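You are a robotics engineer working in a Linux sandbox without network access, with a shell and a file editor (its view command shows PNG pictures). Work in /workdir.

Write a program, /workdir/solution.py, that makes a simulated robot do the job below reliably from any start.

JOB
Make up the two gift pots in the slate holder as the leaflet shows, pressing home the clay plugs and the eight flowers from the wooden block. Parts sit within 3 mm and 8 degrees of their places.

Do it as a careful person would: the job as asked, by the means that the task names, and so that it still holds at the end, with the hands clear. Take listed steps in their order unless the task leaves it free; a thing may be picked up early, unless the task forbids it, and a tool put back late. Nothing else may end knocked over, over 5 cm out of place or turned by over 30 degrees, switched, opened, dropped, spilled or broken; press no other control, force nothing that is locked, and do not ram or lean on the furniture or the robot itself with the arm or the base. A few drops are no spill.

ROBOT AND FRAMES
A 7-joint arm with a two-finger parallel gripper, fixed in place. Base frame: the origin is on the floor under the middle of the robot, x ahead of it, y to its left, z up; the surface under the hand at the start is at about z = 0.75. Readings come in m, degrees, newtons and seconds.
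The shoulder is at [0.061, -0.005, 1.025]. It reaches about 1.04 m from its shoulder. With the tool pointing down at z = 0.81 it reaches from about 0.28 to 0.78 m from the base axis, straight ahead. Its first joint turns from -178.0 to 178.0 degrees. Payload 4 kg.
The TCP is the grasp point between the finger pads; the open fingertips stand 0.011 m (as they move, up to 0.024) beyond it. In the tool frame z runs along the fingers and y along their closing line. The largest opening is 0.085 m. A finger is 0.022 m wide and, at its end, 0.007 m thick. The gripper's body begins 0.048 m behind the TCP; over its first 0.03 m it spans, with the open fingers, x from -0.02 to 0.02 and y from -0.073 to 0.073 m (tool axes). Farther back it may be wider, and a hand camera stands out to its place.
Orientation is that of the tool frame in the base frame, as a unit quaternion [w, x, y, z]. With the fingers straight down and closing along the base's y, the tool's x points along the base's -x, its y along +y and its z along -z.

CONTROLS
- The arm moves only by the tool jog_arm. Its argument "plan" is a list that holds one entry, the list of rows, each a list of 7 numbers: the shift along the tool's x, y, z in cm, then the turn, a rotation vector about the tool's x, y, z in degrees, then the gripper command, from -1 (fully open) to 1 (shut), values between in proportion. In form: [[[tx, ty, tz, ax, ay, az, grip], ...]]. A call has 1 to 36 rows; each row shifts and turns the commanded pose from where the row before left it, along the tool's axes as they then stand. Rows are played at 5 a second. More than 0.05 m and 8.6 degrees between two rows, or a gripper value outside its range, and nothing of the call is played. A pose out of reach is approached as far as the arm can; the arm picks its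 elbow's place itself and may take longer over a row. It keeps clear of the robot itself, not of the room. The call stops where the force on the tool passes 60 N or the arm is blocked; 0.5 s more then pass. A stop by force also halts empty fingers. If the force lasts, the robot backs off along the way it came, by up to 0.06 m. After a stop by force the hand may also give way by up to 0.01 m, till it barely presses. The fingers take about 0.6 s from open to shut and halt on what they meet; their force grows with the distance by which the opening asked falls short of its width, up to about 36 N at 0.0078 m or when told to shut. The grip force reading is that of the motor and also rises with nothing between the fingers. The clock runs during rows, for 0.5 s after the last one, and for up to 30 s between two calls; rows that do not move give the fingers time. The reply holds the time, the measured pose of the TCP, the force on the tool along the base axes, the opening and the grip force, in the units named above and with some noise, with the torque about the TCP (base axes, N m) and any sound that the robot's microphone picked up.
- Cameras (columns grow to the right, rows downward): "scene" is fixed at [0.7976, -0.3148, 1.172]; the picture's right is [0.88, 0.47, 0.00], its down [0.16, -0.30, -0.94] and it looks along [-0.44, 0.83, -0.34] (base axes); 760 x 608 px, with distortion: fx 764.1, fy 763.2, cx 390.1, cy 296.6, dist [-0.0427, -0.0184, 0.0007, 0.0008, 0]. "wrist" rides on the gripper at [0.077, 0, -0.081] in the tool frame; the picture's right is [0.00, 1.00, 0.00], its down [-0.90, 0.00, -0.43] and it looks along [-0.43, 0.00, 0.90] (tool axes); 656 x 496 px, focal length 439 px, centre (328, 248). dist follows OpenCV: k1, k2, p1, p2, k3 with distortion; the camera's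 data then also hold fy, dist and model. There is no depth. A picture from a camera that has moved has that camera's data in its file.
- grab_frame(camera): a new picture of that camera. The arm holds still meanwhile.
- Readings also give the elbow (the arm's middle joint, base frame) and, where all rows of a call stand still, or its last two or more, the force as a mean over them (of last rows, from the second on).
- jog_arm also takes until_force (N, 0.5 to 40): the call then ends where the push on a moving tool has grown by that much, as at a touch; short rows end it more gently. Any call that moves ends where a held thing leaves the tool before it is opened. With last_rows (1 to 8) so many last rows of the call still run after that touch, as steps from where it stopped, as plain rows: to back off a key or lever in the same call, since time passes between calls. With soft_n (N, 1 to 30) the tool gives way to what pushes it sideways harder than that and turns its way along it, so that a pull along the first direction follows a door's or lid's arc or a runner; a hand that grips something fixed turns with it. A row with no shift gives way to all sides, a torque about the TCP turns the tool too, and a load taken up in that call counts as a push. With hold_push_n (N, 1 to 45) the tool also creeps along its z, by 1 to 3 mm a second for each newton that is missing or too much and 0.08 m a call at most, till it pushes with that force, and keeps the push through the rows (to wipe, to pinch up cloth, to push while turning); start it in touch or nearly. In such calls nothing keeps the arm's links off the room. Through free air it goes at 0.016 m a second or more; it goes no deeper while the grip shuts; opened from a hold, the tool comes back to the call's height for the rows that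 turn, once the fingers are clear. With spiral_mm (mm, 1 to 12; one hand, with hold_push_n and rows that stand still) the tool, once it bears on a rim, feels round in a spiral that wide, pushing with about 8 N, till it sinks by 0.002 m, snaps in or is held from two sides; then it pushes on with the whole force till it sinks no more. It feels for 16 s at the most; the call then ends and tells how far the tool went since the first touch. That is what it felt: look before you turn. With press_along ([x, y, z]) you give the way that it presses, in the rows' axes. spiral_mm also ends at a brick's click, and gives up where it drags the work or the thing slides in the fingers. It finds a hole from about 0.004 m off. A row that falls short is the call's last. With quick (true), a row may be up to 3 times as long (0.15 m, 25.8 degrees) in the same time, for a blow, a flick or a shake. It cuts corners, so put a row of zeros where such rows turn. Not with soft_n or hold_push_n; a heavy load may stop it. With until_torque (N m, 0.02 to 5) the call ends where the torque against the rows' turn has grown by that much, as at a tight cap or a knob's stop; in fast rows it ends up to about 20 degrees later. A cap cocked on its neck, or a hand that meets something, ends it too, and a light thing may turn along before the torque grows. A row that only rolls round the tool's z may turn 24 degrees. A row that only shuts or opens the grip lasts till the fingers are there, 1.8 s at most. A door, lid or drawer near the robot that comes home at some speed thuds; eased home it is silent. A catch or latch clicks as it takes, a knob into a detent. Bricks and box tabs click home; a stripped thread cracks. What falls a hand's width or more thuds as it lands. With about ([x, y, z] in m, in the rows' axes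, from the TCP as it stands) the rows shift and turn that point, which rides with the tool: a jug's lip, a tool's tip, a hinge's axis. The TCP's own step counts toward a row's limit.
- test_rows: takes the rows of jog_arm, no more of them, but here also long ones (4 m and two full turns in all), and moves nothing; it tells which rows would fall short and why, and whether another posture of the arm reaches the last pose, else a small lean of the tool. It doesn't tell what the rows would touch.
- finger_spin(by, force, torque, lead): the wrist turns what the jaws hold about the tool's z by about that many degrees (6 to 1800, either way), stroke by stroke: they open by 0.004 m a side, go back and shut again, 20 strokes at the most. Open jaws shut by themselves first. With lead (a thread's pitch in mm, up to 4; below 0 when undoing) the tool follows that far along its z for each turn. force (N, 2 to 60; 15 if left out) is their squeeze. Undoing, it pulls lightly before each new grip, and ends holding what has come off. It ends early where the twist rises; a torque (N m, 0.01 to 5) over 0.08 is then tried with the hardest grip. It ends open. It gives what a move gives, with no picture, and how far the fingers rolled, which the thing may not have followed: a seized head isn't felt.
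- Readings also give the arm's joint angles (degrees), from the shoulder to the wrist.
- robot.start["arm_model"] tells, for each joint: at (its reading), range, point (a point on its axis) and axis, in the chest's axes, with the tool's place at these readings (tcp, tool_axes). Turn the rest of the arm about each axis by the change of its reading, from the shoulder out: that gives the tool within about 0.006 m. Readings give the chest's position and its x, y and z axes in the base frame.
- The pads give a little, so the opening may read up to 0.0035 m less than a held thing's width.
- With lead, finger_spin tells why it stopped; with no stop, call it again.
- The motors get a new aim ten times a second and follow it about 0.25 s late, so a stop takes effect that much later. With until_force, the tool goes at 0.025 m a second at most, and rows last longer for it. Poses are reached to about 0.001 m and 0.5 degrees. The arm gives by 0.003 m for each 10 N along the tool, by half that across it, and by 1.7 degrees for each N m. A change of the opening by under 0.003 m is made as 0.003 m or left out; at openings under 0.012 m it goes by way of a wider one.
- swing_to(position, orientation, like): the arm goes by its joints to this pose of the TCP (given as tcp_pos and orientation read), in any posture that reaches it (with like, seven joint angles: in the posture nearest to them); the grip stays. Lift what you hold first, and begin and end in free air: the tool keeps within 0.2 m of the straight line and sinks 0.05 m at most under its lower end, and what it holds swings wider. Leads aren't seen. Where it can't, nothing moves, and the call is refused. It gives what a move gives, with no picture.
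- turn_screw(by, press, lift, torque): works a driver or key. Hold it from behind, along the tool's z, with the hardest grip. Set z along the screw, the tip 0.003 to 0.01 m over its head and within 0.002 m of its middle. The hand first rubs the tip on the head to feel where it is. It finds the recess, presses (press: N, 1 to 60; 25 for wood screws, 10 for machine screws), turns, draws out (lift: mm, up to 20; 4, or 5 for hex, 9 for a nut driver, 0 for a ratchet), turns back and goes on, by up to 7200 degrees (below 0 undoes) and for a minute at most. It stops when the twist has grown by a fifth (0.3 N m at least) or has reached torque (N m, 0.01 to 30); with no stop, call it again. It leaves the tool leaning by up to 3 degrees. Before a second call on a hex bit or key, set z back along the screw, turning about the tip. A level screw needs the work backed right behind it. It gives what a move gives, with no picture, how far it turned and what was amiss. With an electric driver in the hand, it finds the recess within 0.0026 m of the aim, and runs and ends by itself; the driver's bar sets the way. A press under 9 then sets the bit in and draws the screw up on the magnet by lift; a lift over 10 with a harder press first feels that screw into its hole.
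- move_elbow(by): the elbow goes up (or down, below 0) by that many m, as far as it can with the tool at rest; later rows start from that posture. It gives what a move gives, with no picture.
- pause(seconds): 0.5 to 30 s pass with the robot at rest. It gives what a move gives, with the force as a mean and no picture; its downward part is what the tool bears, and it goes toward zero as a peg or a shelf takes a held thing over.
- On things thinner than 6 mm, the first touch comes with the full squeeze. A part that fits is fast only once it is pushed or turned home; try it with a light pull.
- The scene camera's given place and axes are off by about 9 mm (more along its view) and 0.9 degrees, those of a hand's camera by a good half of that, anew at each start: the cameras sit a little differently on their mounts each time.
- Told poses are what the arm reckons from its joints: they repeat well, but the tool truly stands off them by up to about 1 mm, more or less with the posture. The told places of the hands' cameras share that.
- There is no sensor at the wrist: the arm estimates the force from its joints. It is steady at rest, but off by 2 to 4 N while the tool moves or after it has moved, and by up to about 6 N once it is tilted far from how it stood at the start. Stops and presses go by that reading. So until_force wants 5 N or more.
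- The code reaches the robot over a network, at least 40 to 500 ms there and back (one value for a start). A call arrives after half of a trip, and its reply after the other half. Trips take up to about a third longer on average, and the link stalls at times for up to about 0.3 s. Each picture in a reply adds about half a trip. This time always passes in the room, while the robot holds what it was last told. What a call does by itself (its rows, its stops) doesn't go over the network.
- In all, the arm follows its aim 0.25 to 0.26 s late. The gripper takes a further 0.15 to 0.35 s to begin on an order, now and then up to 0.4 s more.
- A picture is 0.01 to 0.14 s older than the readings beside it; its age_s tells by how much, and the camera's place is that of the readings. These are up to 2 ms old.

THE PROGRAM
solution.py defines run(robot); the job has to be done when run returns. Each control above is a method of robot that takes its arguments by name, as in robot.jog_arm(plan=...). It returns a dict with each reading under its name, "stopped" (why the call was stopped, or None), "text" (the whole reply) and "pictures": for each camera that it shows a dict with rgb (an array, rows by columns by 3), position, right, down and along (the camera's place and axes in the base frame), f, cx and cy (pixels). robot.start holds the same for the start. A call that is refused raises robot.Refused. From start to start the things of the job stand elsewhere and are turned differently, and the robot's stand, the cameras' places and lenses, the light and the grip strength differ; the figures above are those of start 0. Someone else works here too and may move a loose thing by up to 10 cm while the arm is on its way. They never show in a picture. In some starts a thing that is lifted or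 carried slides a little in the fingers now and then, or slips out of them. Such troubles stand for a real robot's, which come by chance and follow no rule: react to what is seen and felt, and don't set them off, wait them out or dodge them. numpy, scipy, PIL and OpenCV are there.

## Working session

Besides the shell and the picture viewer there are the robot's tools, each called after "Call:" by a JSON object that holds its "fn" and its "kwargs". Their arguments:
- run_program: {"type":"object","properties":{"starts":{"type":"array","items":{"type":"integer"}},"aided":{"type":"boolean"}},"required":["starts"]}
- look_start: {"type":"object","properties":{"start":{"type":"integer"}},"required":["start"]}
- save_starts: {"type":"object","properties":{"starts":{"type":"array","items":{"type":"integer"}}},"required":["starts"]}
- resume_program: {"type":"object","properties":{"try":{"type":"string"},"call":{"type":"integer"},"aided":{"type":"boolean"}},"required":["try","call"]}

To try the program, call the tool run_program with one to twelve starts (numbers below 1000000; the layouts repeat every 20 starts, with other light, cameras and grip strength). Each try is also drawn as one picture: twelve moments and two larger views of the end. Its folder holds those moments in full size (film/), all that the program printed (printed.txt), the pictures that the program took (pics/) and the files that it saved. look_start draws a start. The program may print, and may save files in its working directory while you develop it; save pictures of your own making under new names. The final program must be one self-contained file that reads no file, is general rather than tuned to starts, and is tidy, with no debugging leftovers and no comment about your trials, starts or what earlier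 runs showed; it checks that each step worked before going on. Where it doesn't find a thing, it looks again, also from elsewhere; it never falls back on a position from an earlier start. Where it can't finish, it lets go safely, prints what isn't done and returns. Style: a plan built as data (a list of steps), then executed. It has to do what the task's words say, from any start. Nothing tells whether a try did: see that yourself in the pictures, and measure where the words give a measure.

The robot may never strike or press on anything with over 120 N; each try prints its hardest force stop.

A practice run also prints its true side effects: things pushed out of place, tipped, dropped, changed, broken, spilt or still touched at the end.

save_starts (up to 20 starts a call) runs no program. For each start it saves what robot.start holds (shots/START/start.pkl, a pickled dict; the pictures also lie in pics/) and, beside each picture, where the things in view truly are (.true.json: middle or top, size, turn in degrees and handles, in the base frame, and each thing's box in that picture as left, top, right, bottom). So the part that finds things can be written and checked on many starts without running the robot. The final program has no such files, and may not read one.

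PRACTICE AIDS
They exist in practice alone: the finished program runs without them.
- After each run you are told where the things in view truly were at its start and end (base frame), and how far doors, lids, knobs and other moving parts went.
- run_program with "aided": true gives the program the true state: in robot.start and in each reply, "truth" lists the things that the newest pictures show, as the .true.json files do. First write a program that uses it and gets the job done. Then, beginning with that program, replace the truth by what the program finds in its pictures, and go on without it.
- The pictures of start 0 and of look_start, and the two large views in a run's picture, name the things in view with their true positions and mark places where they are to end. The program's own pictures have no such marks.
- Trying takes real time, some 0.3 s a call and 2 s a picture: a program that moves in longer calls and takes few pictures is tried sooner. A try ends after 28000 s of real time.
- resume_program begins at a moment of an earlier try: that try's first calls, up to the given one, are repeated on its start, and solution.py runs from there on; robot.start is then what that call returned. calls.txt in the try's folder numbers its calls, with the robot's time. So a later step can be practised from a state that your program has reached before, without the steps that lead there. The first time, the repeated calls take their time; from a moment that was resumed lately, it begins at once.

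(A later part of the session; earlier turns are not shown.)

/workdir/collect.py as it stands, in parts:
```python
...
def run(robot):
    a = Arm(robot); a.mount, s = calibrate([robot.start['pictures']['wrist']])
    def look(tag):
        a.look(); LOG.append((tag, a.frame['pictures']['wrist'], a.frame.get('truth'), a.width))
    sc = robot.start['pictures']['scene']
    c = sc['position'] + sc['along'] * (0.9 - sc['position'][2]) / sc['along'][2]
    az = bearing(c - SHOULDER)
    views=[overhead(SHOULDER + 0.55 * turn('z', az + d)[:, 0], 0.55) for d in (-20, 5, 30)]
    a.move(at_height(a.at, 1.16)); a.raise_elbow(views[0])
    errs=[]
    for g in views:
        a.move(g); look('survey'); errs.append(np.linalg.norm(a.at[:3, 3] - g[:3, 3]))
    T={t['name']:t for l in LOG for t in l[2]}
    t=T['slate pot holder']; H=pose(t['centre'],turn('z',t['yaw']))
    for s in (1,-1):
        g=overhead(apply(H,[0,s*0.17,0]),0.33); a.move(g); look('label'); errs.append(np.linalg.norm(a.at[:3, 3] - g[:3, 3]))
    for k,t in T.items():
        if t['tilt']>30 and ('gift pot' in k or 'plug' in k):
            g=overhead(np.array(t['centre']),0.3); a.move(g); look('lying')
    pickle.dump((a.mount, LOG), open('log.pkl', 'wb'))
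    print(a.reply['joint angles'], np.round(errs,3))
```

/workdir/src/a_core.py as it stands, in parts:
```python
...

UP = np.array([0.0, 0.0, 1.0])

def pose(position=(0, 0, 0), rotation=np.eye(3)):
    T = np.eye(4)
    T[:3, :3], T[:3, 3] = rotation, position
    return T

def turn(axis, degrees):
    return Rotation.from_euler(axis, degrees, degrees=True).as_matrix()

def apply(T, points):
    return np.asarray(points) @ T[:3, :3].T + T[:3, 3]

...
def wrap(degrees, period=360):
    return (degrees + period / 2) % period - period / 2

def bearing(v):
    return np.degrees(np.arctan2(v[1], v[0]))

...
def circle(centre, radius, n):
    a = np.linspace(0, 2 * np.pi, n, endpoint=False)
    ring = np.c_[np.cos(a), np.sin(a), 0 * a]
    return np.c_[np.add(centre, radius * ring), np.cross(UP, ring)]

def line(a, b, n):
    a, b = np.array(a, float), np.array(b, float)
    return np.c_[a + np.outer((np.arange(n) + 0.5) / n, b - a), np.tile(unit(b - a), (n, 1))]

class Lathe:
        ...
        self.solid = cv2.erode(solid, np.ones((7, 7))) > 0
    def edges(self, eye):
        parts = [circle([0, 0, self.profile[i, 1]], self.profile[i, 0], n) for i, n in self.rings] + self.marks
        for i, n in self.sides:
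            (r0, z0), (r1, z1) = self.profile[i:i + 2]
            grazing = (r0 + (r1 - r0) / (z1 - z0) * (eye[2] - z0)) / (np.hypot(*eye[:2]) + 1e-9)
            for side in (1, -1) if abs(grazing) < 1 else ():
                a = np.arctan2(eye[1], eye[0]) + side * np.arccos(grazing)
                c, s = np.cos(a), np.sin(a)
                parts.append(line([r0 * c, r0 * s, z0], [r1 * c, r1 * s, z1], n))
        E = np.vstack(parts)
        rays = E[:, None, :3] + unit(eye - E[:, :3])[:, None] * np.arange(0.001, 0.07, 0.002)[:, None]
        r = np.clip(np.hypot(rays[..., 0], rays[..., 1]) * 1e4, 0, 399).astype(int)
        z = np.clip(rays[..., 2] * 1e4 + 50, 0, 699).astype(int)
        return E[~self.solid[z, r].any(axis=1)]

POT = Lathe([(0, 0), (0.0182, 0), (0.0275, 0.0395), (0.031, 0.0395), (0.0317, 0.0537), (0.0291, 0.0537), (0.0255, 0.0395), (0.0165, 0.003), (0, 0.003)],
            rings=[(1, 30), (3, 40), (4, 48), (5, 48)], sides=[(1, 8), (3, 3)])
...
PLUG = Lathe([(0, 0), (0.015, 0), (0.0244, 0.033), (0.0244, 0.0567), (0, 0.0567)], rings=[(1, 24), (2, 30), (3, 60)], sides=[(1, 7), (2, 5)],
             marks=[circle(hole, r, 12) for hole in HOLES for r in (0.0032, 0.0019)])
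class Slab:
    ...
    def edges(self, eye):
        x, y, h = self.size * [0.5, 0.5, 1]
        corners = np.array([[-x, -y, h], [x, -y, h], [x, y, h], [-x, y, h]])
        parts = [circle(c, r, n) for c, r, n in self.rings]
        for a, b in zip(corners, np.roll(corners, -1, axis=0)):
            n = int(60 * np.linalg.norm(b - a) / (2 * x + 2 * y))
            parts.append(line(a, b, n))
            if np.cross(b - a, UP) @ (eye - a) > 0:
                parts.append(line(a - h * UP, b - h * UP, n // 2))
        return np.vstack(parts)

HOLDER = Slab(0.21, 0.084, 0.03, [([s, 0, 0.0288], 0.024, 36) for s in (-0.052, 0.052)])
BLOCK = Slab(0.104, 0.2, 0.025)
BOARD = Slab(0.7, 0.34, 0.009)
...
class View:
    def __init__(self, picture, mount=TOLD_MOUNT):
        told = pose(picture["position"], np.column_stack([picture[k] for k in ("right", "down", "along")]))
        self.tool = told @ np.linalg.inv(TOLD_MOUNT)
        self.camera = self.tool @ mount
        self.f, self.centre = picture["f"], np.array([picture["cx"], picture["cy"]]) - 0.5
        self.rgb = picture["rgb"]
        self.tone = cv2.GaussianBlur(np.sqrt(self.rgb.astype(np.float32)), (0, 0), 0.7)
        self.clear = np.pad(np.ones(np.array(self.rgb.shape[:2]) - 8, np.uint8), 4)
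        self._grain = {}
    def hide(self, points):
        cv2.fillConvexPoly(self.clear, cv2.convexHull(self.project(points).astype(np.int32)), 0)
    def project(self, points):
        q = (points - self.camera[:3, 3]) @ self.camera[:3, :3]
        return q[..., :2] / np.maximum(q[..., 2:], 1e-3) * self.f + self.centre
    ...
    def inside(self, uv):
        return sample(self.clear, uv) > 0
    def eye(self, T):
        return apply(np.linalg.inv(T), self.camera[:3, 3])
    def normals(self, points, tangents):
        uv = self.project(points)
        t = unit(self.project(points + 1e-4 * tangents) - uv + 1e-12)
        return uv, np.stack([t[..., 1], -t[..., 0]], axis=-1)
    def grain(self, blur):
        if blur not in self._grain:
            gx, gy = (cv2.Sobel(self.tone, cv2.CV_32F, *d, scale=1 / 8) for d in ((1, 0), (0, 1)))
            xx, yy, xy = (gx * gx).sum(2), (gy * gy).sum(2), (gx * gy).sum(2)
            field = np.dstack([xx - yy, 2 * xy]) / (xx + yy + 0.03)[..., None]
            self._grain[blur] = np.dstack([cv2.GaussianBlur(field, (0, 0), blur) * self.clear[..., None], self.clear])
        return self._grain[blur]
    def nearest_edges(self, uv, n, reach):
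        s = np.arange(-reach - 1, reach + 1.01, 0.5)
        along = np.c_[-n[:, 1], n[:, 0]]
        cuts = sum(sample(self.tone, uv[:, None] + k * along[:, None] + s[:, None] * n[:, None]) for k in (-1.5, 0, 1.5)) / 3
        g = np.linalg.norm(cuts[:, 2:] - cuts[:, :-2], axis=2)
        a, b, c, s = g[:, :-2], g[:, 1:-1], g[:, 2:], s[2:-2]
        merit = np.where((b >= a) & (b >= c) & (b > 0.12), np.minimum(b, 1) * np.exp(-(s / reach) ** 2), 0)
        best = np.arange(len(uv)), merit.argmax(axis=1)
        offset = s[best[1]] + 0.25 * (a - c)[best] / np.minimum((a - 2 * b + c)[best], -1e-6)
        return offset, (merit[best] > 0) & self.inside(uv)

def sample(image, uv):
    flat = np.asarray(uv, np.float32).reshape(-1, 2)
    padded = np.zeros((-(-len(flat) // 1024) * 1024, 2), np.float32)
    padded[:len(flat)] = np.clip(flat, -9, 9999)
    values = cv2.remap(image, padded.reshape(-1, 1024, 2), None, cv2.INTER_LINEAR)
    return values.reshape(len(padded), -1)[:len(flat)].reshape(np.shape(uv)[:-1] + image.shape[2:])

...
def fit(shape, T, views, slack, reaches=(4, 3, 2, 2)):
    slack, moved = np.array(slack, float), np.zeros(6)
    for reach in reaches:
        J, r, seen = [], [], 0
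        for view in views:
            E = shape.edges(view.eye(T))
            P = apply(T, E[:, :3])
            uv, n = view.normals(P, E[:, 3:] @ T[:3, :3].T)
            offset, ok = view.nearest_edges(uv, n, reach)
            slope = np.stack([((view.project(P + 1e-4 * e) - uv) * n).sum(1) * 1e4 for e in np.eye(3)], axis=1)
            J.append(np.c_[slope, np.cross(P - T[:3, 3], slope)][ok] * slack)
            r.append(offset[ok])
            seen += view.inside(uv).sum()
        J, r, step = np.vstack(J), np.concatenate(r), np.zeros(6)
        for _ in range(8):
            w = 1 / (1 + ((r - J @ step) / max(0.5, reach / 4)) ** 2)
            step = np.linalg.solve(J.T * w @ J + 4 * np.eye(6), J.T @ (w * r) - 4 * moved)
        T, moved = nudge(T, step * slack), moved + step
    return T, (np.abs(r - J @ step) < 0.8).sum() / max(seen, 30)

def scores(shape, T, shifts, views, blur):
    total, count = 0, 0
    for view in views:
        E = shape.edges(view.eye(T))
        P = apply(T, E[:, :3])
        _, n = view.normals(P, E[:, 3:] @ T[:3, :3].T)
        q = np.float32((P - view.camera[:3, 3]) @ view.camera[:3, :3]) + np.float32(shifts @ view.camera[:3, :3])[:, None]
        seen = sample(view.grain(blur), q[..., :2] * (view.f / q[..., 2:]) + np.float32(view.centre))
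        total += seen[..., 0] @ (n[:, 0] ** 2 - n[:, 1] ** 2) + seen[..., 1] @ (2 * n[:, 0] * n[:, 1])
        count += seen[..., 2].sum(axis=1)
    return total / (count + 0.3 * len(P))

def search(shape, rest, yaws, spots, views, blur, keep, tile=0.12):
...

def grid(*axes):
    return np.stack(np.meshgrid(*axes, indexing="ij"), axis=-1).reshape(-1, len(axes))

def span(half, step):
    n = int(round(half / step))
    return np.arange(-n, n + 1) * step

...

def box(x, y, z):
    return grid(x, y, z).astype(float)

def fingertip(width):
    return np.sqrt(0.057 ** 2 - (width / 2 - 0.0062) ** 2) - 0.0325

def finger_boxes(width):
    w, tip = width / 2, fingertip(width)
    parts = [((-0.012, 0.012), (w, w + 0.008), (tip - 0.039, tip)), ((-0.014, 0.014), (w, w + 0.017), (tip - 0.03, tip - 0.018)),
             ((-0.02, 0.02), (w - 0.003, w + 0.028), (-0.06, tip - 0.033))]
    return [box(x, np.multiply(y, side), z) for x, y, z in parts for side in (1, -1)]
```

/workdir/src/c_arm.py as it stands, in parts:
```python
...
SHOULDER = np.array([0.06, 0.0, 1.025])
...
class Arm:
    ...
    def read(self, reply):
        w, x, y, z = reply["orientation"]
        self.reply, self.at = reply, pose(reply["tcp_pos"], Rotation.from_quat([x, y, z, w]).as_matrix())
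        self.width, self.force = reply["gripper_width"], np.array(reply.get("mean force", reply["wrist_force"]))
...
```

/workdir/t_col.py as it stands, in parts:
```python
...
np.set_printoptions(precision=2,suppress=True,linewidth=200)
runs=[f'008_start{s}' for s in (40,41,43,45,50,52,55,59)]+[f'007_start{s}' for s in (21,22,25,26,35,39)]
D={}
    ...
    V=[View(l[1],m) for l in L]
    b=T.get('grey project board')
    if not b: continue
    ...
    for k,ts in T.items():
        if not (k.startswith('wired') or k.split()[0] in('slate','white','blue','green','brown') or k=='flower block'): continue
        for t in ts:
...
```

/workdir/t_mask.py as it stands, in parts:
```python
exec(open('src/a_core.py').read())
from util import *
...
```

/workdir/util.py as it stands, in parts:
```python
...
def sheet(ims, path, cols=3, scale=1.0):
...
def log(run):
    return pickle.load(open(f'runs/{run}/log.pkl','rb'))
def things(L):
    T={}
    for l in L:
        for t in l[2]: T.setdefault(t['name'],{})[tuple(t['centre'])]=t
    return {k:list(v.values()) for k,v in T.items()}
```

View /workdir/v/m.png

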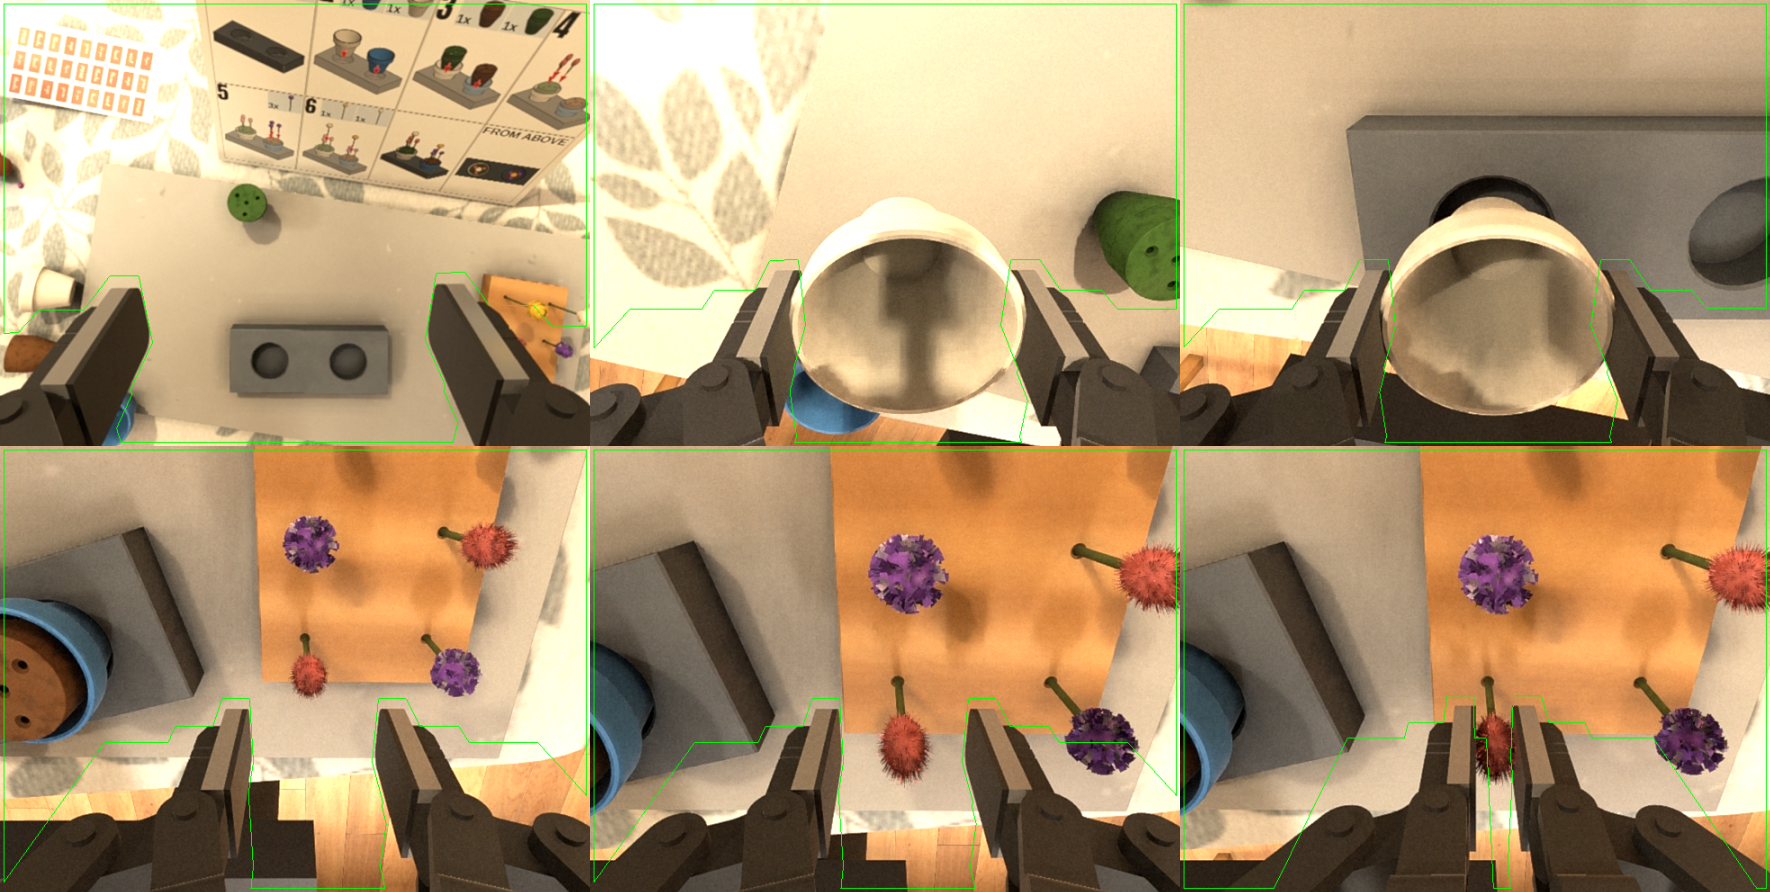

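```bash
cd /workdir; python3 - <<'E'
s=open('src/a_core.py').read()
a=s.index('def box(')
s=s[:a]+'''def fingertip(width):
    return np.sqrt(0.057 ** 2 - (width / 2 - 0.0062) ** 2) - 0.0325

def finger_boxes(width):
    w, tip = width / 2, fingertip(width)
    parts = [(0.0115, (w, w + 0.008), (tip - 0.039, tip)), (0.009, (w, w + 0.016), (tip - 0.04, tip - 0.017)),
             (0.016, (w + 0.002, w + 0.022), (-0.055, tip - 0.038)), (0.014, (w, w + 0.038), (-0.06, tip - 0.05))]
    return [grid((-x, x), np.multiply(y, side), z) for x, y, z in parts for side in (1, -1)]
'''
open('src/a_core.py','w').write(s)
E
cat > src/b_bench.py <<'E'

BOARD_TOP, TABLE_TOP = 0.759, 0.75
COLOURS = {"white": (0.0, -0.01, -0.04), "blue": (-1.3, -0.69, 0.61), "green": (-0.87, -0.39, -0.63), "brown": (-0.75, 0.32, -0.38),
           "slate": (-0.41, -0.08, 0.08), "wood": (-0.33, 0.27, -0.4), "pink": (-0.68, 0.57, -0.06), "purple": (-0.63, 0.35, 0.69),
           "yellow": (-0.29, 0.2, -1.03), "cream": (0.4, 0.0, -0.06)}

def resting(shape, tilt):
    R = turn("y", tilt)
    foot = -R[:, 2] * shape.height / 2
    lowest = (shape.profile @ [-abs(R[2, 0]), R[2, 2]]).min()
    return pose([foot[0], 0, -lowest], R)

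def middle(shape, T):
    return apply(T, [0, 0, shape.height / 2])

def tilt_of(T):
    return np.degrees(np.arccos(np.clip(T[2, 2], -1, 1)))

class Bench:
    def __init__(self):
        self.poses, self.grey = {}, None

    def find_board(self, views, near):
        spots = near * [1, 1, 0] + grid(span(0.21, 0.014), span(0.21, 0.014), [TABLE_TOP])
        fits = []
        for _, T in search(BOARD, np.eye(4), np.arange(0, 180, 3), spots, views, 5, 6, tile=9):
            shifts = grid(span(0.02, 0.004), span(0.02, 0.004), [0])
            _, T = search(BOARD, np.eye(4), bearing(T[:3, 0]) + span(3, 0.75), T[:3, 3] + shifts, views, 2, 1, tile=9)[0]
            fits.append(fit(BOARD, T, views, [0.005, 0.005, 0.001, 0.001, 0.001, 0.02]))
        T, support = max(fits, key=lambda f: f[1])
        if T[:3, 1] @ T[:3, 3] * 1 < T[:3, 1] @ SHOULDER:
            T = T @ pose(rotation=turn("z", 180))
        top = apply(T, grid(span(0.33, 0.01), span(0.15, 0.01), [BOARD.height]))
        seen = [sample(v.rgb, v.project(top))[v.inside(v.project(top))] for v in views]
        self.board, self.grey = T, np.median(np.vstack(seen), axis=0)
        return [round(f[1],2) for f in fits]

    def mismatch(self, rgb, colour):
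        l = np.log((rgb + 4.0) / (self.grey + 4.0))
        tint = np.stack([l.mean(axis=-1), l[..., 0] - l[..., 1], l[..., 2] - l[..., 1]], axis=-1)
        return np.linalg.norm((tint - COLOURS[colour]) / [1.0, 0.25, 0.3], axis=-1)

    def coloured(self, points, colour, views):
        hits, seen = 0, 0
        for view in views:
            uv = view.project(points)
            hits, seen = hits + view.inside(uv) * (self.mismatch(sample(view.smooth, uv), colour) < 1), seen + view.inside(uv)
        return hits / np.maximum(seen, 1)

    def spots(self, step, margin=0.13):
        P = grid(span(0.35 + margin, step), span(0.17 + margin / 2, step), [0])
        P[:, 2] = BOARD.height * (np.abs(P[:, :2]) < BOARD.size[:2] / 2).all(axis=1)
        return apply(self.board, P)

    def find(self, shape, colour, views, spots, rests, blur=2):
        best = None, 0
        for rest, yaws, slack in rests:
            likely = spots[self.coloured(spots + middle(shape, rest), colour, views) > 0.5]
            for score, T in search(shape, rest, yaws, likely, views, blur, 4):
                T, support = fit(shape, T, views, slack)
                body = middle(shape, T) + grid(*[span(0.01, 0.01)] * 3)
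                c = self.coloured(body, colour, views).mean()
                self.log.append((round(score,2), round(support,2), round(c,2)))
                if support > best[1] and c > 0.5:
                    best = T, support
            self.log.append('|')
        return best
E
python3 - <<'E'
s=open('/workdir/src/a_core.py').read()
s=s.replace("        self.clear = np.pad","        self.smooth = cv2.GaussianBlur(self.rgb, (0, 0), 1.2)\n        self.clear = np.pad")
s=s.replace("UP = np.array([0.0, 0.0, 1.0])","UP = np.array([0.0, 0.0, 1.0])\nSHOULDER = np.array([0.06, 0.0, 1.025])")
open('/workdir/src/a_core.py','w').write(s)
E
cat > t_find.py <<'E'
exec(open('src/a_core.py').read()); exec(open('src/b_bench.py').read())
from util import *
import time,sys
np.set_printoptions(precision=1,suppress=True,linewidth=200)
runs=[f'008_start{s}' for s in (40,41,43,45,50,52,55,59)]+[f'007_start{s}' for s in (21,22,25,26,35,39)]
def mk(l,m):
    v=View(l[1],m)
    for b in finger_boxes(l[3]): v.hide(apply(v.tool,b))
    return v
FLAT=[0.004,0.004,0.001,0.003,0.003,0.1]; LIE=[0.004,0.004,0.004,0.15,0.15,0.2]
for r in runs[int(sys.argv[1]):int(sys.argv[2])]:
    m,L=log(r); L=[l for l in L if l[0]!='scene' and l[0]!='start']; T=things(L)
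    V=[mk(l,m) for l in L if l[0] in('survey','high')][:3]
    B=Bench(); t=time.time(); s=B.find_board(V,V[1].camera[:3,3])
    b=T['grey project board'][0]
    print(r,'board',(B.board[:2,3]-b['centre'][:2])*1000,round(wrap(bearing(B.board[:3,0])-b['yaw']),1),s,B.grey,round(time.time()-t,1))
    for name,shape,col,rests in [('slate pot holder',HOLDER,'slate',[(np.eye(4),np.arange(0,180,4),FLAT)]),('flower block',BLOCK,'wood',[(np.eye(4),np.arange(0,180,4),FLAT)]),
        *[(n,POT,n.split()[0],[(np.eye(4),[0],FLAT),(resting(POT,72),np.arange(0,360,15),LIE)]) for n in('white gift pot','blue gift pot')],
        *[(n,PLUG,n.split()[0],[(np.eye(4),np.arange(0,120,15),FLAT),(resting(PLUG,74),np.arange(0,360,15),LIE)]) for n in('green clay plug','brown clay plug')]]:
        B.log=[]; t=time.time(); P,s=B.find(shape,col,V,B.spots(0.004),rests)
        tt=T[name][0]
        print('  ',name[:6],(middle(shape,P)-tt['centre'])*1000,round(wrap(bearing(P[:3,0])-tt['yaw'],120 if shape is PLUG else 180)),round(tilt_of(P)),tt['tilt'],round(time.time()-t,1),' '.join(x if x=='|' else '%.2f/%.2f/%.1f'%x for x in B.log))
E
python3 t_find.py 0 4
```

```text
008_start40 board [0.2 0.6] 0.6 [np.float64(0.78), np.float64(0.72), np.float64(0.68), np.float64(0.29), np.float64(0.25), np.float64(0.37)] [139. 119.  94.] 1.5
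   slate  [ 0.7  0.7 -1.5] 0 0 0 31.1 0.42/0.90/1.0 0.42/0.90/1.0 0.32/0.38/1.0 0.31/0.45/1.0 |
   flower [ 1.3  0.6 -0.6] 1 0 0 3.2 0.42/0.96/1.0 0.36/0.96/1.0 0.34/0.96/1.0 0.32/0.34/0.9 |
   white  [-1.1 -0.1 -3.3] -52 72 72 12.6 0.23/0.39/1.0 0.20/0.37/1.0 0.20/0.36/1.0 0.18/0.19/0.7 | 0.33/0.40/1.0 0.29/0.83/1.0 0.27/0.72/1.0 0.27/0.46/1.0 |
   blue g [-0.1  0.4 -1.8] 58 0 0 0.3 0.62/0.79/0.5 0.14/0.31/0.5 | 0.32/0.32/0.6 0.30/0.32/0.6 0.30/0.39/0.6 0.29/0.37/0.7 |
   green  [ 0.1  0.3 -2.5] 1 0 0 0.3 0.27/0.72/1.0 0.26/0.72/1.0 0.26/0.63/1.0 0.25/0.62/1.0 | 0.19/0.35/1.0 0.18/0.37/1.0 0.17/0.40/1.0 0.17/0.31/1.0 |
   brown  [-0.8  0.6 -2.1] -1 0 0 2.5 0.30/0.78/0.9 0.30/0.77/0.9 0.29/0.66/0.9 0.29/0.72/0.9 | 0.42/0.71/1.0 0.34/0.76/1.0 0.33/0.72/1.0 0.31/0.48/0.7 |
008_start41 board [-13.9 253.4] 90.1 [np.float64(0.44), np.float64(0.43), np.float64(0.36), np.float64(0.31), np.float64(0.45), np.float64(0.39)] [103.  89.  68.] 2.1
   slate  [ 1.7 -0.2 -8.5] 0 0 0 19.8 0.43/0.43/1.0 0.42/0.46/1.0 0.41/0.42/1.0 0.38/0.44/1.0 |
   flower [-516.5  114.    -8.9] 0 0 0 1.0 0.19/0.33/0.3 0.17/0.33/0.6 0.17/0.28/0.6 0.16/0.23/0.3 |
   white  [-3.5  0.3 -1.6] -67 72 72 8.7 0.23/0.21/0.4 0.17/0.28/1.0 0.17/0.27/1.0 0.16/0.23/1.0 | 0.29/0.62/1.0 0.26/0.49/1.0 0.22/0.29/1.0 0.21/0.34/1.0 |
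   blue g [13.7 19.3 -2.5] -79 69 0 0.2 0.52/0.53/0.2 0.13/0.21/0.6 | 0.36/0.32/0.7 0.33/0.39/0.6 0.33/0.26/0.7 0.33/0.30/0.7 |
   green  [-2.5  0.9 -0.8] 0 0 0 0.4 0.30/0.62/0.9 0.30/0.59/0.9 0.29/0.48/0.9 0.28/0.48/0.9 | 0.29/0.49/0.9 0.24/0.43/0.9 0.21/0.50/0.9 0.20/0.30/0.8 |
   brown  [-3.6  0.2 -0.4] 2 0 0 0.7 0.32/0.49/0.8 0.29/0.46/0.8 0.29/0.42/0.8 0.29/0.38/0.8 | 0.21/0.35/0.8 0.21/0.33/0.9 0.19/0.30/0.8 0.18/0.30/0.8 |
008_start43 board [1.8 2.9] 0.4 [np.float64(0.76), np.float64(0.76), np.float64(0.38), np.float64(0.41), np.float64(0.73), np.float64(0.3)] [116.  97.  78.] 1.8
   slate  [ 1.4  3.  -3.5] 0 0 0 31.2 0.44/0.84/1.0 0.41/0.84/1.0 0.31/0.41/1.0 0.31/0.39/1.0 |
   flower [ 2.5  2.  -1.9] 0 0 0 3.4 0.42/0.83/1.0 0.33/0.81/1.0 0.31/0.87/1.0 0.24/0.55/1.0 |
   white  [ 0.4  3.2 -2.6] -64 0 0 13.0 0.58/0.78/1.0 0.26/0.40/1.0 0.21/0.38/1.0 0.20/0.41/1.0 | 0.33/0.69/1.0 0.26/0.63/1.0 0.25/0.52/1.0 0.25/0.75/1.0 |
   blue g [ 0.5  3.7 -1.7] -40 0 0 0.4 0.64/0.79/0.7 0.18/0.28/1.0 0.06/0.30/0.8 -0.04/0.29/0.8 | 0.35/0.38/0.7 0.35/0.34/0.8 0.33/0.34/0.8 0.31/0.44/0.8 |
   green  [ 0.7  4.  -2. ] -1 0 0 0.6 0.27/0.72/0.9 0.27/0.75/0.9 0.27/0.66/0.9 0.27/0.74/0.9 | 0.21/0.45/0.9 0.20/0.47/0.6 0.20/0.45/0.9 0.19/0.42/0.9 |
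   brown  [ 0.9  3.3 -2.7] 0 0 0 3.8 0.29/0.77/0.9 0.27/0.69/0.9 0.27/0.66/0.9 0.27/0.70/0.9 | 0.36/0.69/1.0 0.33/0.72/0.9 0.30/0.70/0.9 0.27/0.36/0.9 |
008_start45 board [-115.5  522.8] 92.6 [np.float64(0.24), np.float64(0.25), np.float64(0.3), np.float64(0.36), np.float64(0.28), np.float64(0.3)] [198. 172. 139.] 1.7
   slate  [392.6 431.6  -8.9] 81 0 0 20.9 0.26/0.43/0.8 0.25/0.33/0.8 0.24/0.34/0.7 0.22/0.40/0.8 |Traceback (most recent call last):
  File "/workdir/t_find.py", line 22, in <module>
    print('  ',name[:6],(middle(shape,P)-tt['centre'])*1000,round(wrap(bearing(P[:3,0])-tt['yaw'],120 if shape is PLUG else 180)),round(tilt_of(P)),tt['tilt'],round(time.time()-t,1),' '.join(x if x=='|' else '%.2f/%.2f/%.1f'%x for x in B.log))
                         ~~~~~~^^^^^^^^^
  File "<string>", line 14, in middle
  File "<string>", line 17, in apply
TypeError: 'NoneType' object is not subscriptable
```

```bash
cd /workdir; cat > t_board.py <<'E'
exec(open('src/a_core.py').read()); exec(open('src/b_bench.py').read())
from util import *
runs=[f'008_start{s}' for s in (40,41,43,45,50,52,55,59)]+[f'007_start{s}' for s in (21,22,25,26,35,39)]
def mk(l,m):
    v=View(l[1],m)
    for b in finger_boxes(l[3]): v.hide(apply(v.tool,b))
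    return v
ims=[]
for r in runs:
    m,L=log(r); L=[l for l in L if l[0]!='scene' and l[0]!='start']; T=things(L)
    V=[mk(l,m) for l in L if l[0] in('survey','high')][:3]
    c=V[1].camera[:3,3]; xs=span(0.65,0.005)
    P=(c*[1,1,0]+grid(xs,xs,[BOARD_TOP])).reshape(len(xs),len(xs),3)
    tot=0;cnt=0
    for v in V:
        g=cv2.GaussianBlur(v.tone.sum(2),(0,0),1.2)
        e=np.hypot(cv2.Sobel(g,-1,1,0),cv2.Sobel(g,-1,0,1))/g
        uv=v.project(P); ok=v.inside(uv)
        tot=tot+ok*sample(cv2.GaussianBlur(np.minimum(e/0.04,1),(0,0),2),uv); cnt=cnt+ok
    busy=(tot+0.05)/(cnt+0.1)
    best=[]
    for yaw in range(0,180,2):
        q=np.abs(grid(span(0.45,0.005),span(0.45,0.005),[0])@turn('z',yaw))[:,:2].reshape(181,181,2)
        d=(q-BOARD.size[:2]/2).max(axis=2)
        ins,band=d<0,(d>0)&(d<0.03)
        s=cv2.filter2D(busy,-1,band/band.sum()-ins/ins.sum())
        i=np.unravel_index(s.argmax(),s.shape); best.append((s.max(),yaw,P[i]))
    s,yaw,p=max(best,key=lambda b:b[0]); b=T['grey project board'][0]
    s2=max(x[0] for x in best if abs(wrap(x[1]-yaw,180))>20)
    print(r,round(s,2),round(s2,2),np.round((p[:2]-b['centre'][:2])*1000),wrap(yaw-b['yaw'],180))
    ims.append((busy*255).astype(np.uint8))
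sheet(ims,'v/b.png',7,1)
E
time python3 t_board.py
```

```text
008_start40 0.32 0.19 [ 5. -1.] 0.0
008_start41 0.28 0.22 [-4.  3.] -1.0
008_start43 0.19 0.13 [4. 4.] 0.0
008_start45 0.27 0.17 [5. 2.] 0.0
008_start50 0.26 0.17 [3. 2.] 1.0
008_start52 0.25 0.12 [1. 4.] 1.0
008_start55 0.25 0.16 [2. 2.] 0.0
008_start59 0.23 0.16 [7. 2.] 0.0
007_start21 0.21 0.19 [-12.  32.] 39.0
007_start22 0.18 0.16 [6. 3.] -2.0
007_start25 0.3 0.15 [1. 0.] 0.0
007_start26 0.13 0.12 [-433. -639.] 6.0
007_start35 0.31 0.18 [ 1. -1.] 0.0
007_start39 0.22 0.15 [ 6. -2.] 0.0
real	0m10.248s
user	0m10.331s
sys	0m0.136s
```

View /workdir/v/b.png

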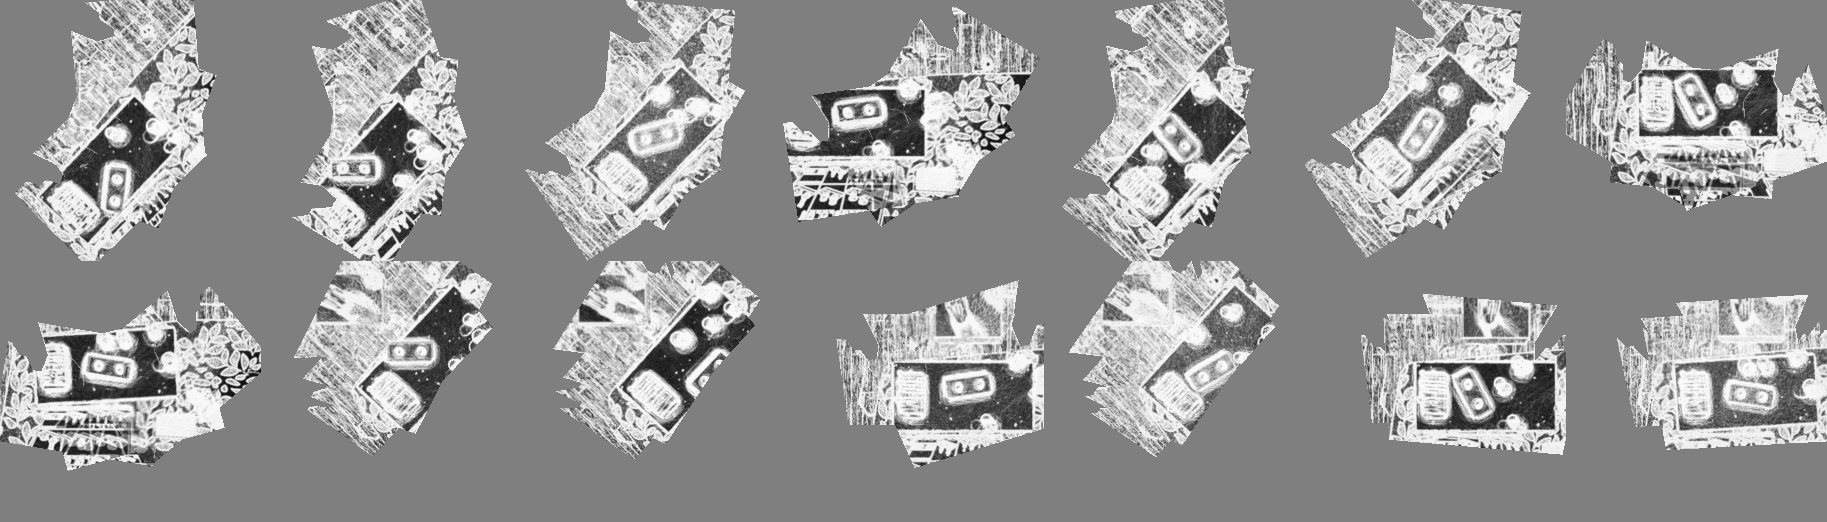

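```bash
cd /workdir; python3 - <<'E'
s=open('src/a_core.py').read()
a=s.index('def scores'); b=s.index('def grid')
s=s[:a]+'''def scores(shape, T, shifts, views, blur, coarse=False):
    total, count, full = 0, 0, 0
    for view in views:
        E = (shape.outline(view.eye(T))[::2] if coarse else shape.edges(view.eye(T)))
        P = apply(T, E[:, :3])
        _, n = view.normals(P, E[:, 3:] @ T[:3, :3].T)
        q = np.float32((P - view.camera[:3, 3]) @ view.camera[:3, :3]) + np.float32(shifts @ view.camera[:3, :3])[:, None]
        seen = sample(view.grain(blur), q[..., :2] * (view.f / q[..., 2:]) + np.float32(view.centre))
        total += seen[..., 0] @ (n[:, 0] ** 2 - n[:, 1] ** 2) + seen[..., 1] @ (2 * n[:, 0] * n[:, 1])
        count += seen[..., 2].sum(axis=1)
        full = max(full, len(P))
    return total / np.maximum(count, 0.7 * full)

def best_near(shape, T, shifts, spins, views, blur, coarse=False):
    tries = [pose(T[:3, 3], turn("z", spin) @ T[:3, :3]) for spin in spins]
    s = np.array([scores(shape, S, shifts, views, blur, coarse) for S in tries])
    i, j = np.unravel_index(s.argmax(), s.shape)
    return pose(T[:3, 3] + shifts[j], tries[i][:3, :3]), s.max()

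def evidence(shape, T, views):
    return float(scores(shape, T, np.zeros((1, 3)), views, 0.5)[0])

def disc(radius, step):
    shifts = grid(span(radius, step), span(radius, step), [0])
    return shifts[np.linalg.norm(shifts, axis=1) <= 1.01 * radius]

'''+s[b:]
s=s.replace('''    def edges(self, eye):
        parts = [circle([0, 0, self.profile[i, 1]], self.profile[i, 0], n) for i, n in self.rings] + self.marks
''','''    def edges(self, eye):
        return np.vstack([self.outline(eye)] + self.marks * int(eye[2] > self.height + 0.02))
    def outline(self, eye):
        parts = [circle([0, 0, self.profile[i, 1]], self.profile[i, 0], n) for i, n in self.rings]
''')
s=s.replace('''                parts.append(line(a - h * UP, b - h * UP, n // 2))
        return np.vstack(parts)
''','''                parts.append(line(a - h * UP, b - h * UP, n // 2))
        return np.vstack(parts)
    outline = edges
''')
s=s.replace("    return T, (np.abs(r - J @ step) < 0.8).sum() / max(seen, 30)","    return T, evidence(shape, T, views)")
s=s.replace("J, r, seen = [], [], 0","J, r = [], []").replace("            seen += view.inside(uv).sum()\n","")
s=s.replace('''    def nearest_edges(''','''    def roughness(self):
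        light = cv2.GaussianBlur(self.tone.sum(axis=2), (0, 0), 1.2)
        slope = np.hypot(cv2.Sobel(light, -1, 1, 0), cv2.Sobel(light, -1, 0, 1)) / (light + 1)
        return cv2.GaussianBlur(np.minimum(slope, 0.1), (0, 0), 4)
    def nearest_edges(''')
open('src/a_core.py','w').write(s)

s=open('src/b_bench.py').read()
a=s.index('    def find_board'); b=s.index('        top = apply(T')
s=s[:a]+'''    def find_board(self, views):
        axis, cell = span(0.7, 0.005), span(0.45, 0.005)
        centre = np.mean([view.camera[:3, 3] for view in views], axis=0) * [1, 1, 0]
        P = (centre + grid(axis, axis, [BOARD_TOP])).reshape(len(axis), len(axis), 3)
        rough = np.min([np.where(v.inside(v.project(P)), sample(v.roughness(), v.project(P)), 1) for v in views], axis=0)
        plain = np.float32(rough < np.sort(rough, axis=None)[int(0.12 / 0.005 ** 2)])
        guesses = []
        for yaw in range(0, 180, 3):
            beyond = (np.abs(grid(cell, cell, [0]) @ turn("z", yaw)) - BOARD.size / 2)[:, :2].max(axis=1).reshape(len(cell), -1)
            share = cv2.filter2D(plain, -1, np.float32(beyond < -0.005) - 2 * (np.abs(beyond - 0.01) < 0.015))
            guesses.append((share.max(), pose(P.reshape(-1, 3)[share.argmax()] - BOARD.height * UP, turn("z", yaw))))
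        guesses = [T for _, T in sorted(guesses, key=lambda g: -g[0])[:4]]
        fits = [best_near(BOARD, T, disc(0.06, 0.004), span(2, 1), views, 2)[0] for T in guesses]
        fits = [fit(BOARD, T, views, [0.005, 0.005, 0.001, 0.001, 0.001, 0.02]) for T in fits]
        T, support = max(fits, key=lambda f: f[1])
        if T[:3, 1] @ (T[:3, 3] - SHOULDER) < 0:
            T = T @ pose(rotation=turn("z", 180))
        T = pose([*T[:2, 3], TABLE_TOP], turn("z", bearing(T[:3, 0])))
'''+s[b:]
a=s.index('    def find(self')
s=s[:a]+'''    def find(self, shape, colour, views, spots, rests, blur=2.5):
        best = None, 0
        for rest, yaws, slack in rests:
            likely = spots[self.coloured(spots + middle(shape, rest), colour, views) > 0.5]
            guesses, tiles = [], np.floor(likely[:, :2] / 0.12)
            for tile in np.unique(tiles, axis=0):
                here = likely[(tiles == tile).all(axis=1)]
                guesses.append(best_near(shape, pose(here.mean(axis=0)) @ rest, here - here.mean(axis=0), yaws, views, blur, coarse=True))
            for T, score in sorted(guesses, key=lambda g: -g[1])[:4]:
                if shape is PLUG and len(yaws)==1:
                    T,_=best_near(shape,T,disc(0.004,0.001),span(60,8),views,1)
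                T, support = fit(shape, T, views, slack, (5,4,3,2,2))
                body = middle(shape, T) + grid(*[span(0.01, 0.01)] * 3)
                c = self.coloured(body, colour, views).mean()
                self.log.append((round(score,2), round(support,2), round(c,2)))
                if support > best[1] and c > 0.5:
                    best = T, support
            self.log.append('|')
        return best
'''
s=s.replace("/ [1.0, 0.25, 0.3]","/ [1.2, 0.3, 0.35]").replace("[round(f[1],2) for f in fits]","' '.join('%.2f'%f[1] for f in fits)")
open('src/b_bench.py','w').write(s)
s=open('t_find.py').read()
s=s.replace("find_board(V,V[1].camera[:3,3])","find_board(V)").replace("np.arange(0,120,15)","[0]").replace("np.arange(0,180,4)","np.arange(0,180,5)").replace("B.spots(0.004)","B.spots(0.005)")
s=s.replace("        tt=T[name][0]\n","        tt=T[name][0]\n        if P is None: print('  ',name,'NONE',B.log); continue\n")
open('t_find.py','w').write(s)
E
python3 t_find.py 0 4 > /tmp/a.txt & python3 t_find.py 4 8 > /tmp/b.txt; wait; cat /tmp/a.txt /tmp/b.txt
```

```text
008_start40 board [0.1 0.6] 0.6 0.57 0.57 0.20 0.24 [139. 119.  94.] 1.0
   slate  [ 0.5  0.7 -1. ] 0 0 0 11.5 0.47/0.86/1.0 0.24/0.41/1.0 0.22/0.31/0.9 0.21/0.23/1.0 |
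   flower [1.  0.8 0.1] 1 0 0 2.0 0.48/0.81/1.0 0.41/0.81/1.0 0.28/0.46/0.8 0.19/0.28/0.8 |
   white  [ 504.4 -290.1    9.3] -51 72 72 8.3 0.25/0.30/1.0 0.25/0.27/1.0 0.24/0.33/1.0 0.21/0.24/1.0 | 0.38/0.51/1.0 0.32/0.37/0.3 0.32/0.43/0.4 0.31/0.41/0.4 |
   blue g [-0.1  0.3 -1.4] 58 0 0 0.2 0.64/0.87/0.6 0.14/0.18/0.5 | 0.23/0.35/0.0 0.19/0.21/0.6 |
   green  [ 0.   0.3 -2.2] 0 0 0 0.3 0.51/0.81/1.0 | 0.23/0.34/0.0 |
   brown  [-0.9  0.4 -1.6] 0 0 0 1.5 0.41/0.78/1.0 0.25/0.19/0.4 0.23/0.20/0.9 0.22/0.26/1.0 | 0.33/0.50/1.0 0.25/0.28/0.0 0.22/0.43/1.0 0.21/0.20/1.0 |
008_start41 board [-3.3  0.3] 0.3 0.53 0.41 0.53 0.21 [100.  85.  65.] 1.2
   slate  [-0.8  0.   0.3] 0 0 0 11.2 0.51/0.79/1.0 0.35/0.79/1.0 0.23/0.27/1.0 0.17/0.23/1.0 |
   flower [-0.7  1.8  0.3] 0 0 0 2.1 0.46/0.77/1.0 0.29/0.40/0.9 0.22/0.29/1.0 0.20/0.26/0.3 |
   white  [ 562.6 -206.3    9.3] 23 71 72 8.5 0.27/0.30/0.9 0.26/0.32/0.9 0.25/0.28/1.0 0.24/0.33/1.0 | 0.45/0.62/1.0 0.35/0.44/0.1 0.33/0.40/0.2 0.33/0.35/0.8 |
   blue g [-4.7 -0.1 -0.4] 56 0 0 0.3 0.66/0.84/0.5 0.56/0.83/0.5 | 0.22/0.28/0.8 0.20/0.22/0.8 |
   green  [-2.6  0.8 -0.5] 1 0 0 0.8 0.58/0.79/1.0 0.09/0.16/0.6 0.04/0.07/0.7 | 0.21/0.28/1.0 0.19/0.28/0.9 0.04/0.06/0.0 |
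   brown  [-3.7  0.1 -0.3] 2 0 0 1.6 0.46/0.62/1.0 0.21/0.10/0.4 0.19/0.20/0.1 0.18/0.17/1.0 | 0.25/0.48/1.0 0.24/0.30/0.4 0.23/0.21/0.1 0.23/0.48/0.9 |
008_start43 board [1.8 2.9] 0.4 0.60 0.60 0.28 0.28 [116.  97.  78.] 1.3
   slate  [ 1.4  2.9 -3.2] 0 0 0 13.8 0.47/0.78/1.0 0.30/0.38/1.0 0.24/0.38/1.0 0.21/0.29/1.0 |
   flower [ 2.1  2.3 -1.1] 0 0 0 2.2 0.45/0.77/1.0 0.27/0.43/1.0 0.26/0.44/0.9 0.24/0.31/0.5 |
   white  [ 0.5  3.2 -1.7] -64 0 0 8.2 0.59/0.76/1.0 0.30/0.42/1.0 0.23/0.28/1.0 0.22/0.40/1.0 | 0.41/0.43/0.2 0.39/0.49/0.0 0.32/0.41/1.0 0.32/0.37/1.0 |
   blue g [ 0.5  3.5 -1.1] -40 0 0 0.7 0.69/0.88/0.8 0.14/0.15/1.0 0.06/0.09/0.8 -0.04/-0.02/0.8 | 0.26/0.39/0.8 0.24/0.29/1.0 0.12/0.14/1.0 0.10/0.13/0.7 |
   green  [ 0.6  3.7 -1.5] 0 0 0 1.0 0.43/0.79/0.9 0.29/0.80/0.9 0.03/0.08/0.5 0.02/0.18/0.8 | 0.18/0.19/1.0 0.15/0.18/1.0 0.14/0.22/0.0 0.11/0.11/0.9 |
   brown  [ 0.9  3.2 -2.1] -1 0 0 2.1 0.43/0.80/0.9 0.18/0.13/0.8 0.15/0.19/0.8 0.14/0.12/0.3 | 0.36/0.37/1.0 0.29/0.23/0.0 0.24/0.40/0.9 0.19/0.28/1.0 |
008_start45 board [2.  1.2] -0.1 0.53 0.52 0.53 0.21 [142. 122.  94.] 1.4
   slate  [ 1.7  1.  -1.3] 0 0 0 10.1 0.55/0.83/1.0 0.30/0.40/1.0 0.21/0.28/1.0 0.20/0.28/1.0 |
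   flower [50.7 25.5  0.5] 90 0 0 0.7 0.28/0.34/0.6 0.24/0.34/0.8 0.21/0.29/0.8 0.16/0.17/0.2 |
   white  [ 240.2 -586.3   -2.3] 0 77 72 6.2 0.28/0.32/0.8 0.25/0.27/0.8 0.24/0.30/1.0 0.24/0.24/1.0 | 0.40/0.47/1.0 0.39/0.56/1.0 0.33/0.64/0.7 0.32/0.39/0.8 |
   blue g [ 2.   1.6 -1. ] 60 0 0 0.2 0.73/0.89/0.9 | 0.29/0.35/0.8 |
   green  [ 2.1  0.4 -1.3] 0 0 0 0.6 0.56/0.80/1.0 0.11/0.19/0.7 | 0.21/0.32/0.6 0.08/0.04/0.6 |
   brown  [-5.  10.7 -0.3] -33 81 74 0.8 0.28/0.21/1.0 0.26/0.16/0.9 0.18/0.23/0.7 0.14/0.14/0.1 | 0.29/0.43/0.4 0.23/0.24/1.0 0.21/0.26/0.8 0.20/0.33/1.0 |
008_start50 board [1.5 4. ] -0.4 0.58 0.58 0.42 0.07 [119.  95.  77.] 1.3
   slate  [ 1.7  3.9 -2. ] 0 0 0 12.1 0.52/0.85/1.0 0.39/0.85/1.0 0.23/0.37/1.0 0.22/0.31/1.0 |
   flower [ 1.7  3.6 -0.6] 0 0 0 2.0 0.48/0.79/0.9 0.32/0.59/0.7 0.31/0.52/0.9 0.27/0.35/0.8 |
   white  [ 1.3  3.4 -0.7] -6 0 0 6.8 0.65/0.86/1.0 0.31/0.40/1.0 0.25/0.26/1.0 0.22/0.27/1.0 | 0.38/0.48/0.1 0.38/0.45/1.0 0.36/0.45/1.0 0.34/0.44/0.2 |
   blue g [ 2.4  3.7 -0.2] -7 0 0 0.2 0.67/0.89/0.9 | 0.27/0.37/1.0 |
   green  [ 1.8  2.7 -2.3] 0 0 0 0.3 0.46/0.79/1.0 | 0.22/0.37/0.0 |
   brown  [ 2.2  2.8 -1.5] 0 0 0 1.5 0.46/0.80/1.0 0.17/0.14/0.9 0.16/0.16/0.4 0.16/0.16/0.9 | 0.27/0.30/0.0 0.24/0.29/1.0 0.21/0.32/0.5 0.21/0.26/0.0 |
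008_start52 board [1.4 2.4] 0.4 0.55 0.55 0.33 0.30 [131. 109.  87.] 1.2
   slate  [ 1.4  2.1 -2.3] 0 0 0 12.3 0.45/0.81/1.0 0.21/0.34/1.0 0.20/0.28/1.0 0.20/0.27/1.0 |
   flower [ 2.1  1.  -0.9] 1 0 0 1.5 0.52/0.81/1.0 0.35/0.56/0.9 0.25/0.39/0.8 0.18/0.26/0.4 |
   white  [ 776.6 -423.3    2.3] -83 66 72 7.9 0.28/0.33/1.0 0.26/0.32/1.0 0.23/0.35/1.0 0.23/0.27/0.8 | 0.37/0.54/1.0 0.34/0.38/0.1 0.33/0.44/1.0 0.32/0.59/1.0 |
   blue g [ 0.3  5.8 -8.9] -86 0 0 0.3 0.60/0.80/0.6 0.23/0.24/1.0 | 0.21/0.21/0.1 0.17/0.20/0.8 |
   green  [ 0.4  2.1 -1.7] 1 0 0 0.6 0.44/0.81/1.0 0.35/0.63/1.0 | 0.19/0.19/1.0 0.11/0.30/1.0 |
   brown  [ 0.6  2.  -1.7] 0 0 0 2.4 0.48/0.81/0.9 0.40/0.41/0.4 0.22/0.22/0.9 0.17/0.16/0.2 | 0.31/0.41/1.0 0.24/0.13/0.0 0.21/0.23/1.0 0.20/0.34/0.7 |
008_start55 board [-0.4  0.2] 0.1 0.55 0.55 0.55 0.11 [117.  95.  74.] 1.0
   slate  [-0.3  0.  -1.1] 0 0 0 11.3 0.60/0.86/1.0 0.30/0.45/1.0 0.28/0.45/1.0 0.26/0.39/1.0 |
   flower [-0.3  0.1 -0.4] 0 0 0 1.7 0.60/0.85/1.0 0.39/0.54/1.0 0.23/0.26/1.0 0.23/0.24/1.0 |
   white  [-18.4  -5.4  -0. ] 25 70 72 7.7 0.41/0.45/1.0 0.27/0.32/0.8 0.27/0.37/0.4 0.25/0.27/0.9 | 0.41/0.49/1.0 0.37/0.51/1.0 0.37/0.48/1.0 0.36/0.46/0.0 |
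   blue g [-0.9 -0.3 -0.2] 8 0 0 0.2 0.70/0.86/0.9 | 0.48/0.59/1.0 |
   green  [-0.2  0.  -1. ] 1 0 0 0.3 0.58/0.82/1.0 | 0.26/0.19/0.7 |
   brown  [-0.6  0.1 -0.9] 0 0 0 2.1 0.55/0.81/1.0 0.32/0.29/0.5 0.22/0.18/0.5 0.21/0.18/1.0 | 0.29/0.43/0.0 0.29/0.43/0.0 0.26/0.16/1.0 0.25/0.49/1.0 |
008_start59 board [7.1 1.2] -0.3 0.37 0.35 0.31 0.19 [136. 119.  94.] 1.0
   slate  [ 4.1  2.  -1. ] 0 0 0 10.8 0.53/0.72/1.0 0.35/0.48/1.0 0.28/0.34/1.0 0.27/0.30/0.2 |
   flower [3.  1.  0.3] -1 0 0 1.6 0.54/0.73/1.0 0.43/0.53/1.0 0.33/0.42/0.8 0.23/0.24/0.5 |
   white  [ 5.4  1.4 -0.1] 81 0 0 6.5 0.67/0.82/1.0 0.29/0.32/0.9 0.27/0.31/1.0 0.26/0.30/1.0 | 0.36/0.34/0.3 0.35/0.51/1.0 0.33/0.38/1.0 0.33/0.48/1.0 |
   blue g [ 5.1  3.1 -0.4] -74 0 0 0.3 0.67/0.81/0.9 0.53/0.77/0.9 | 0.50/0.66/1.0 0.19/0.21/1.0 |
   green  [ 4.1  2.3 -2.3] -1 0 0 0.7 0.52/0.57/1.0 0.38/0.56/1.0 0.17/0.13/0.8 0.17/0.18/0.9 | 0.31/0.22/0.9 0.30/0.21/0.9 0.12/0.20/0.9 0.07/0.17/0.6 |
   brown  [ 3.1  4.2 -1.5] 1 0 0 1.3 0.55/0.65/1.0 0.29/0.20/0.5 0.26/0.19/0.8 0.26/0.20/1.0 | 0.27/0.21/1.0 0.25/0.15/1.0 0.23/0.17/0.9 0.22/0.22/0.8 |
```

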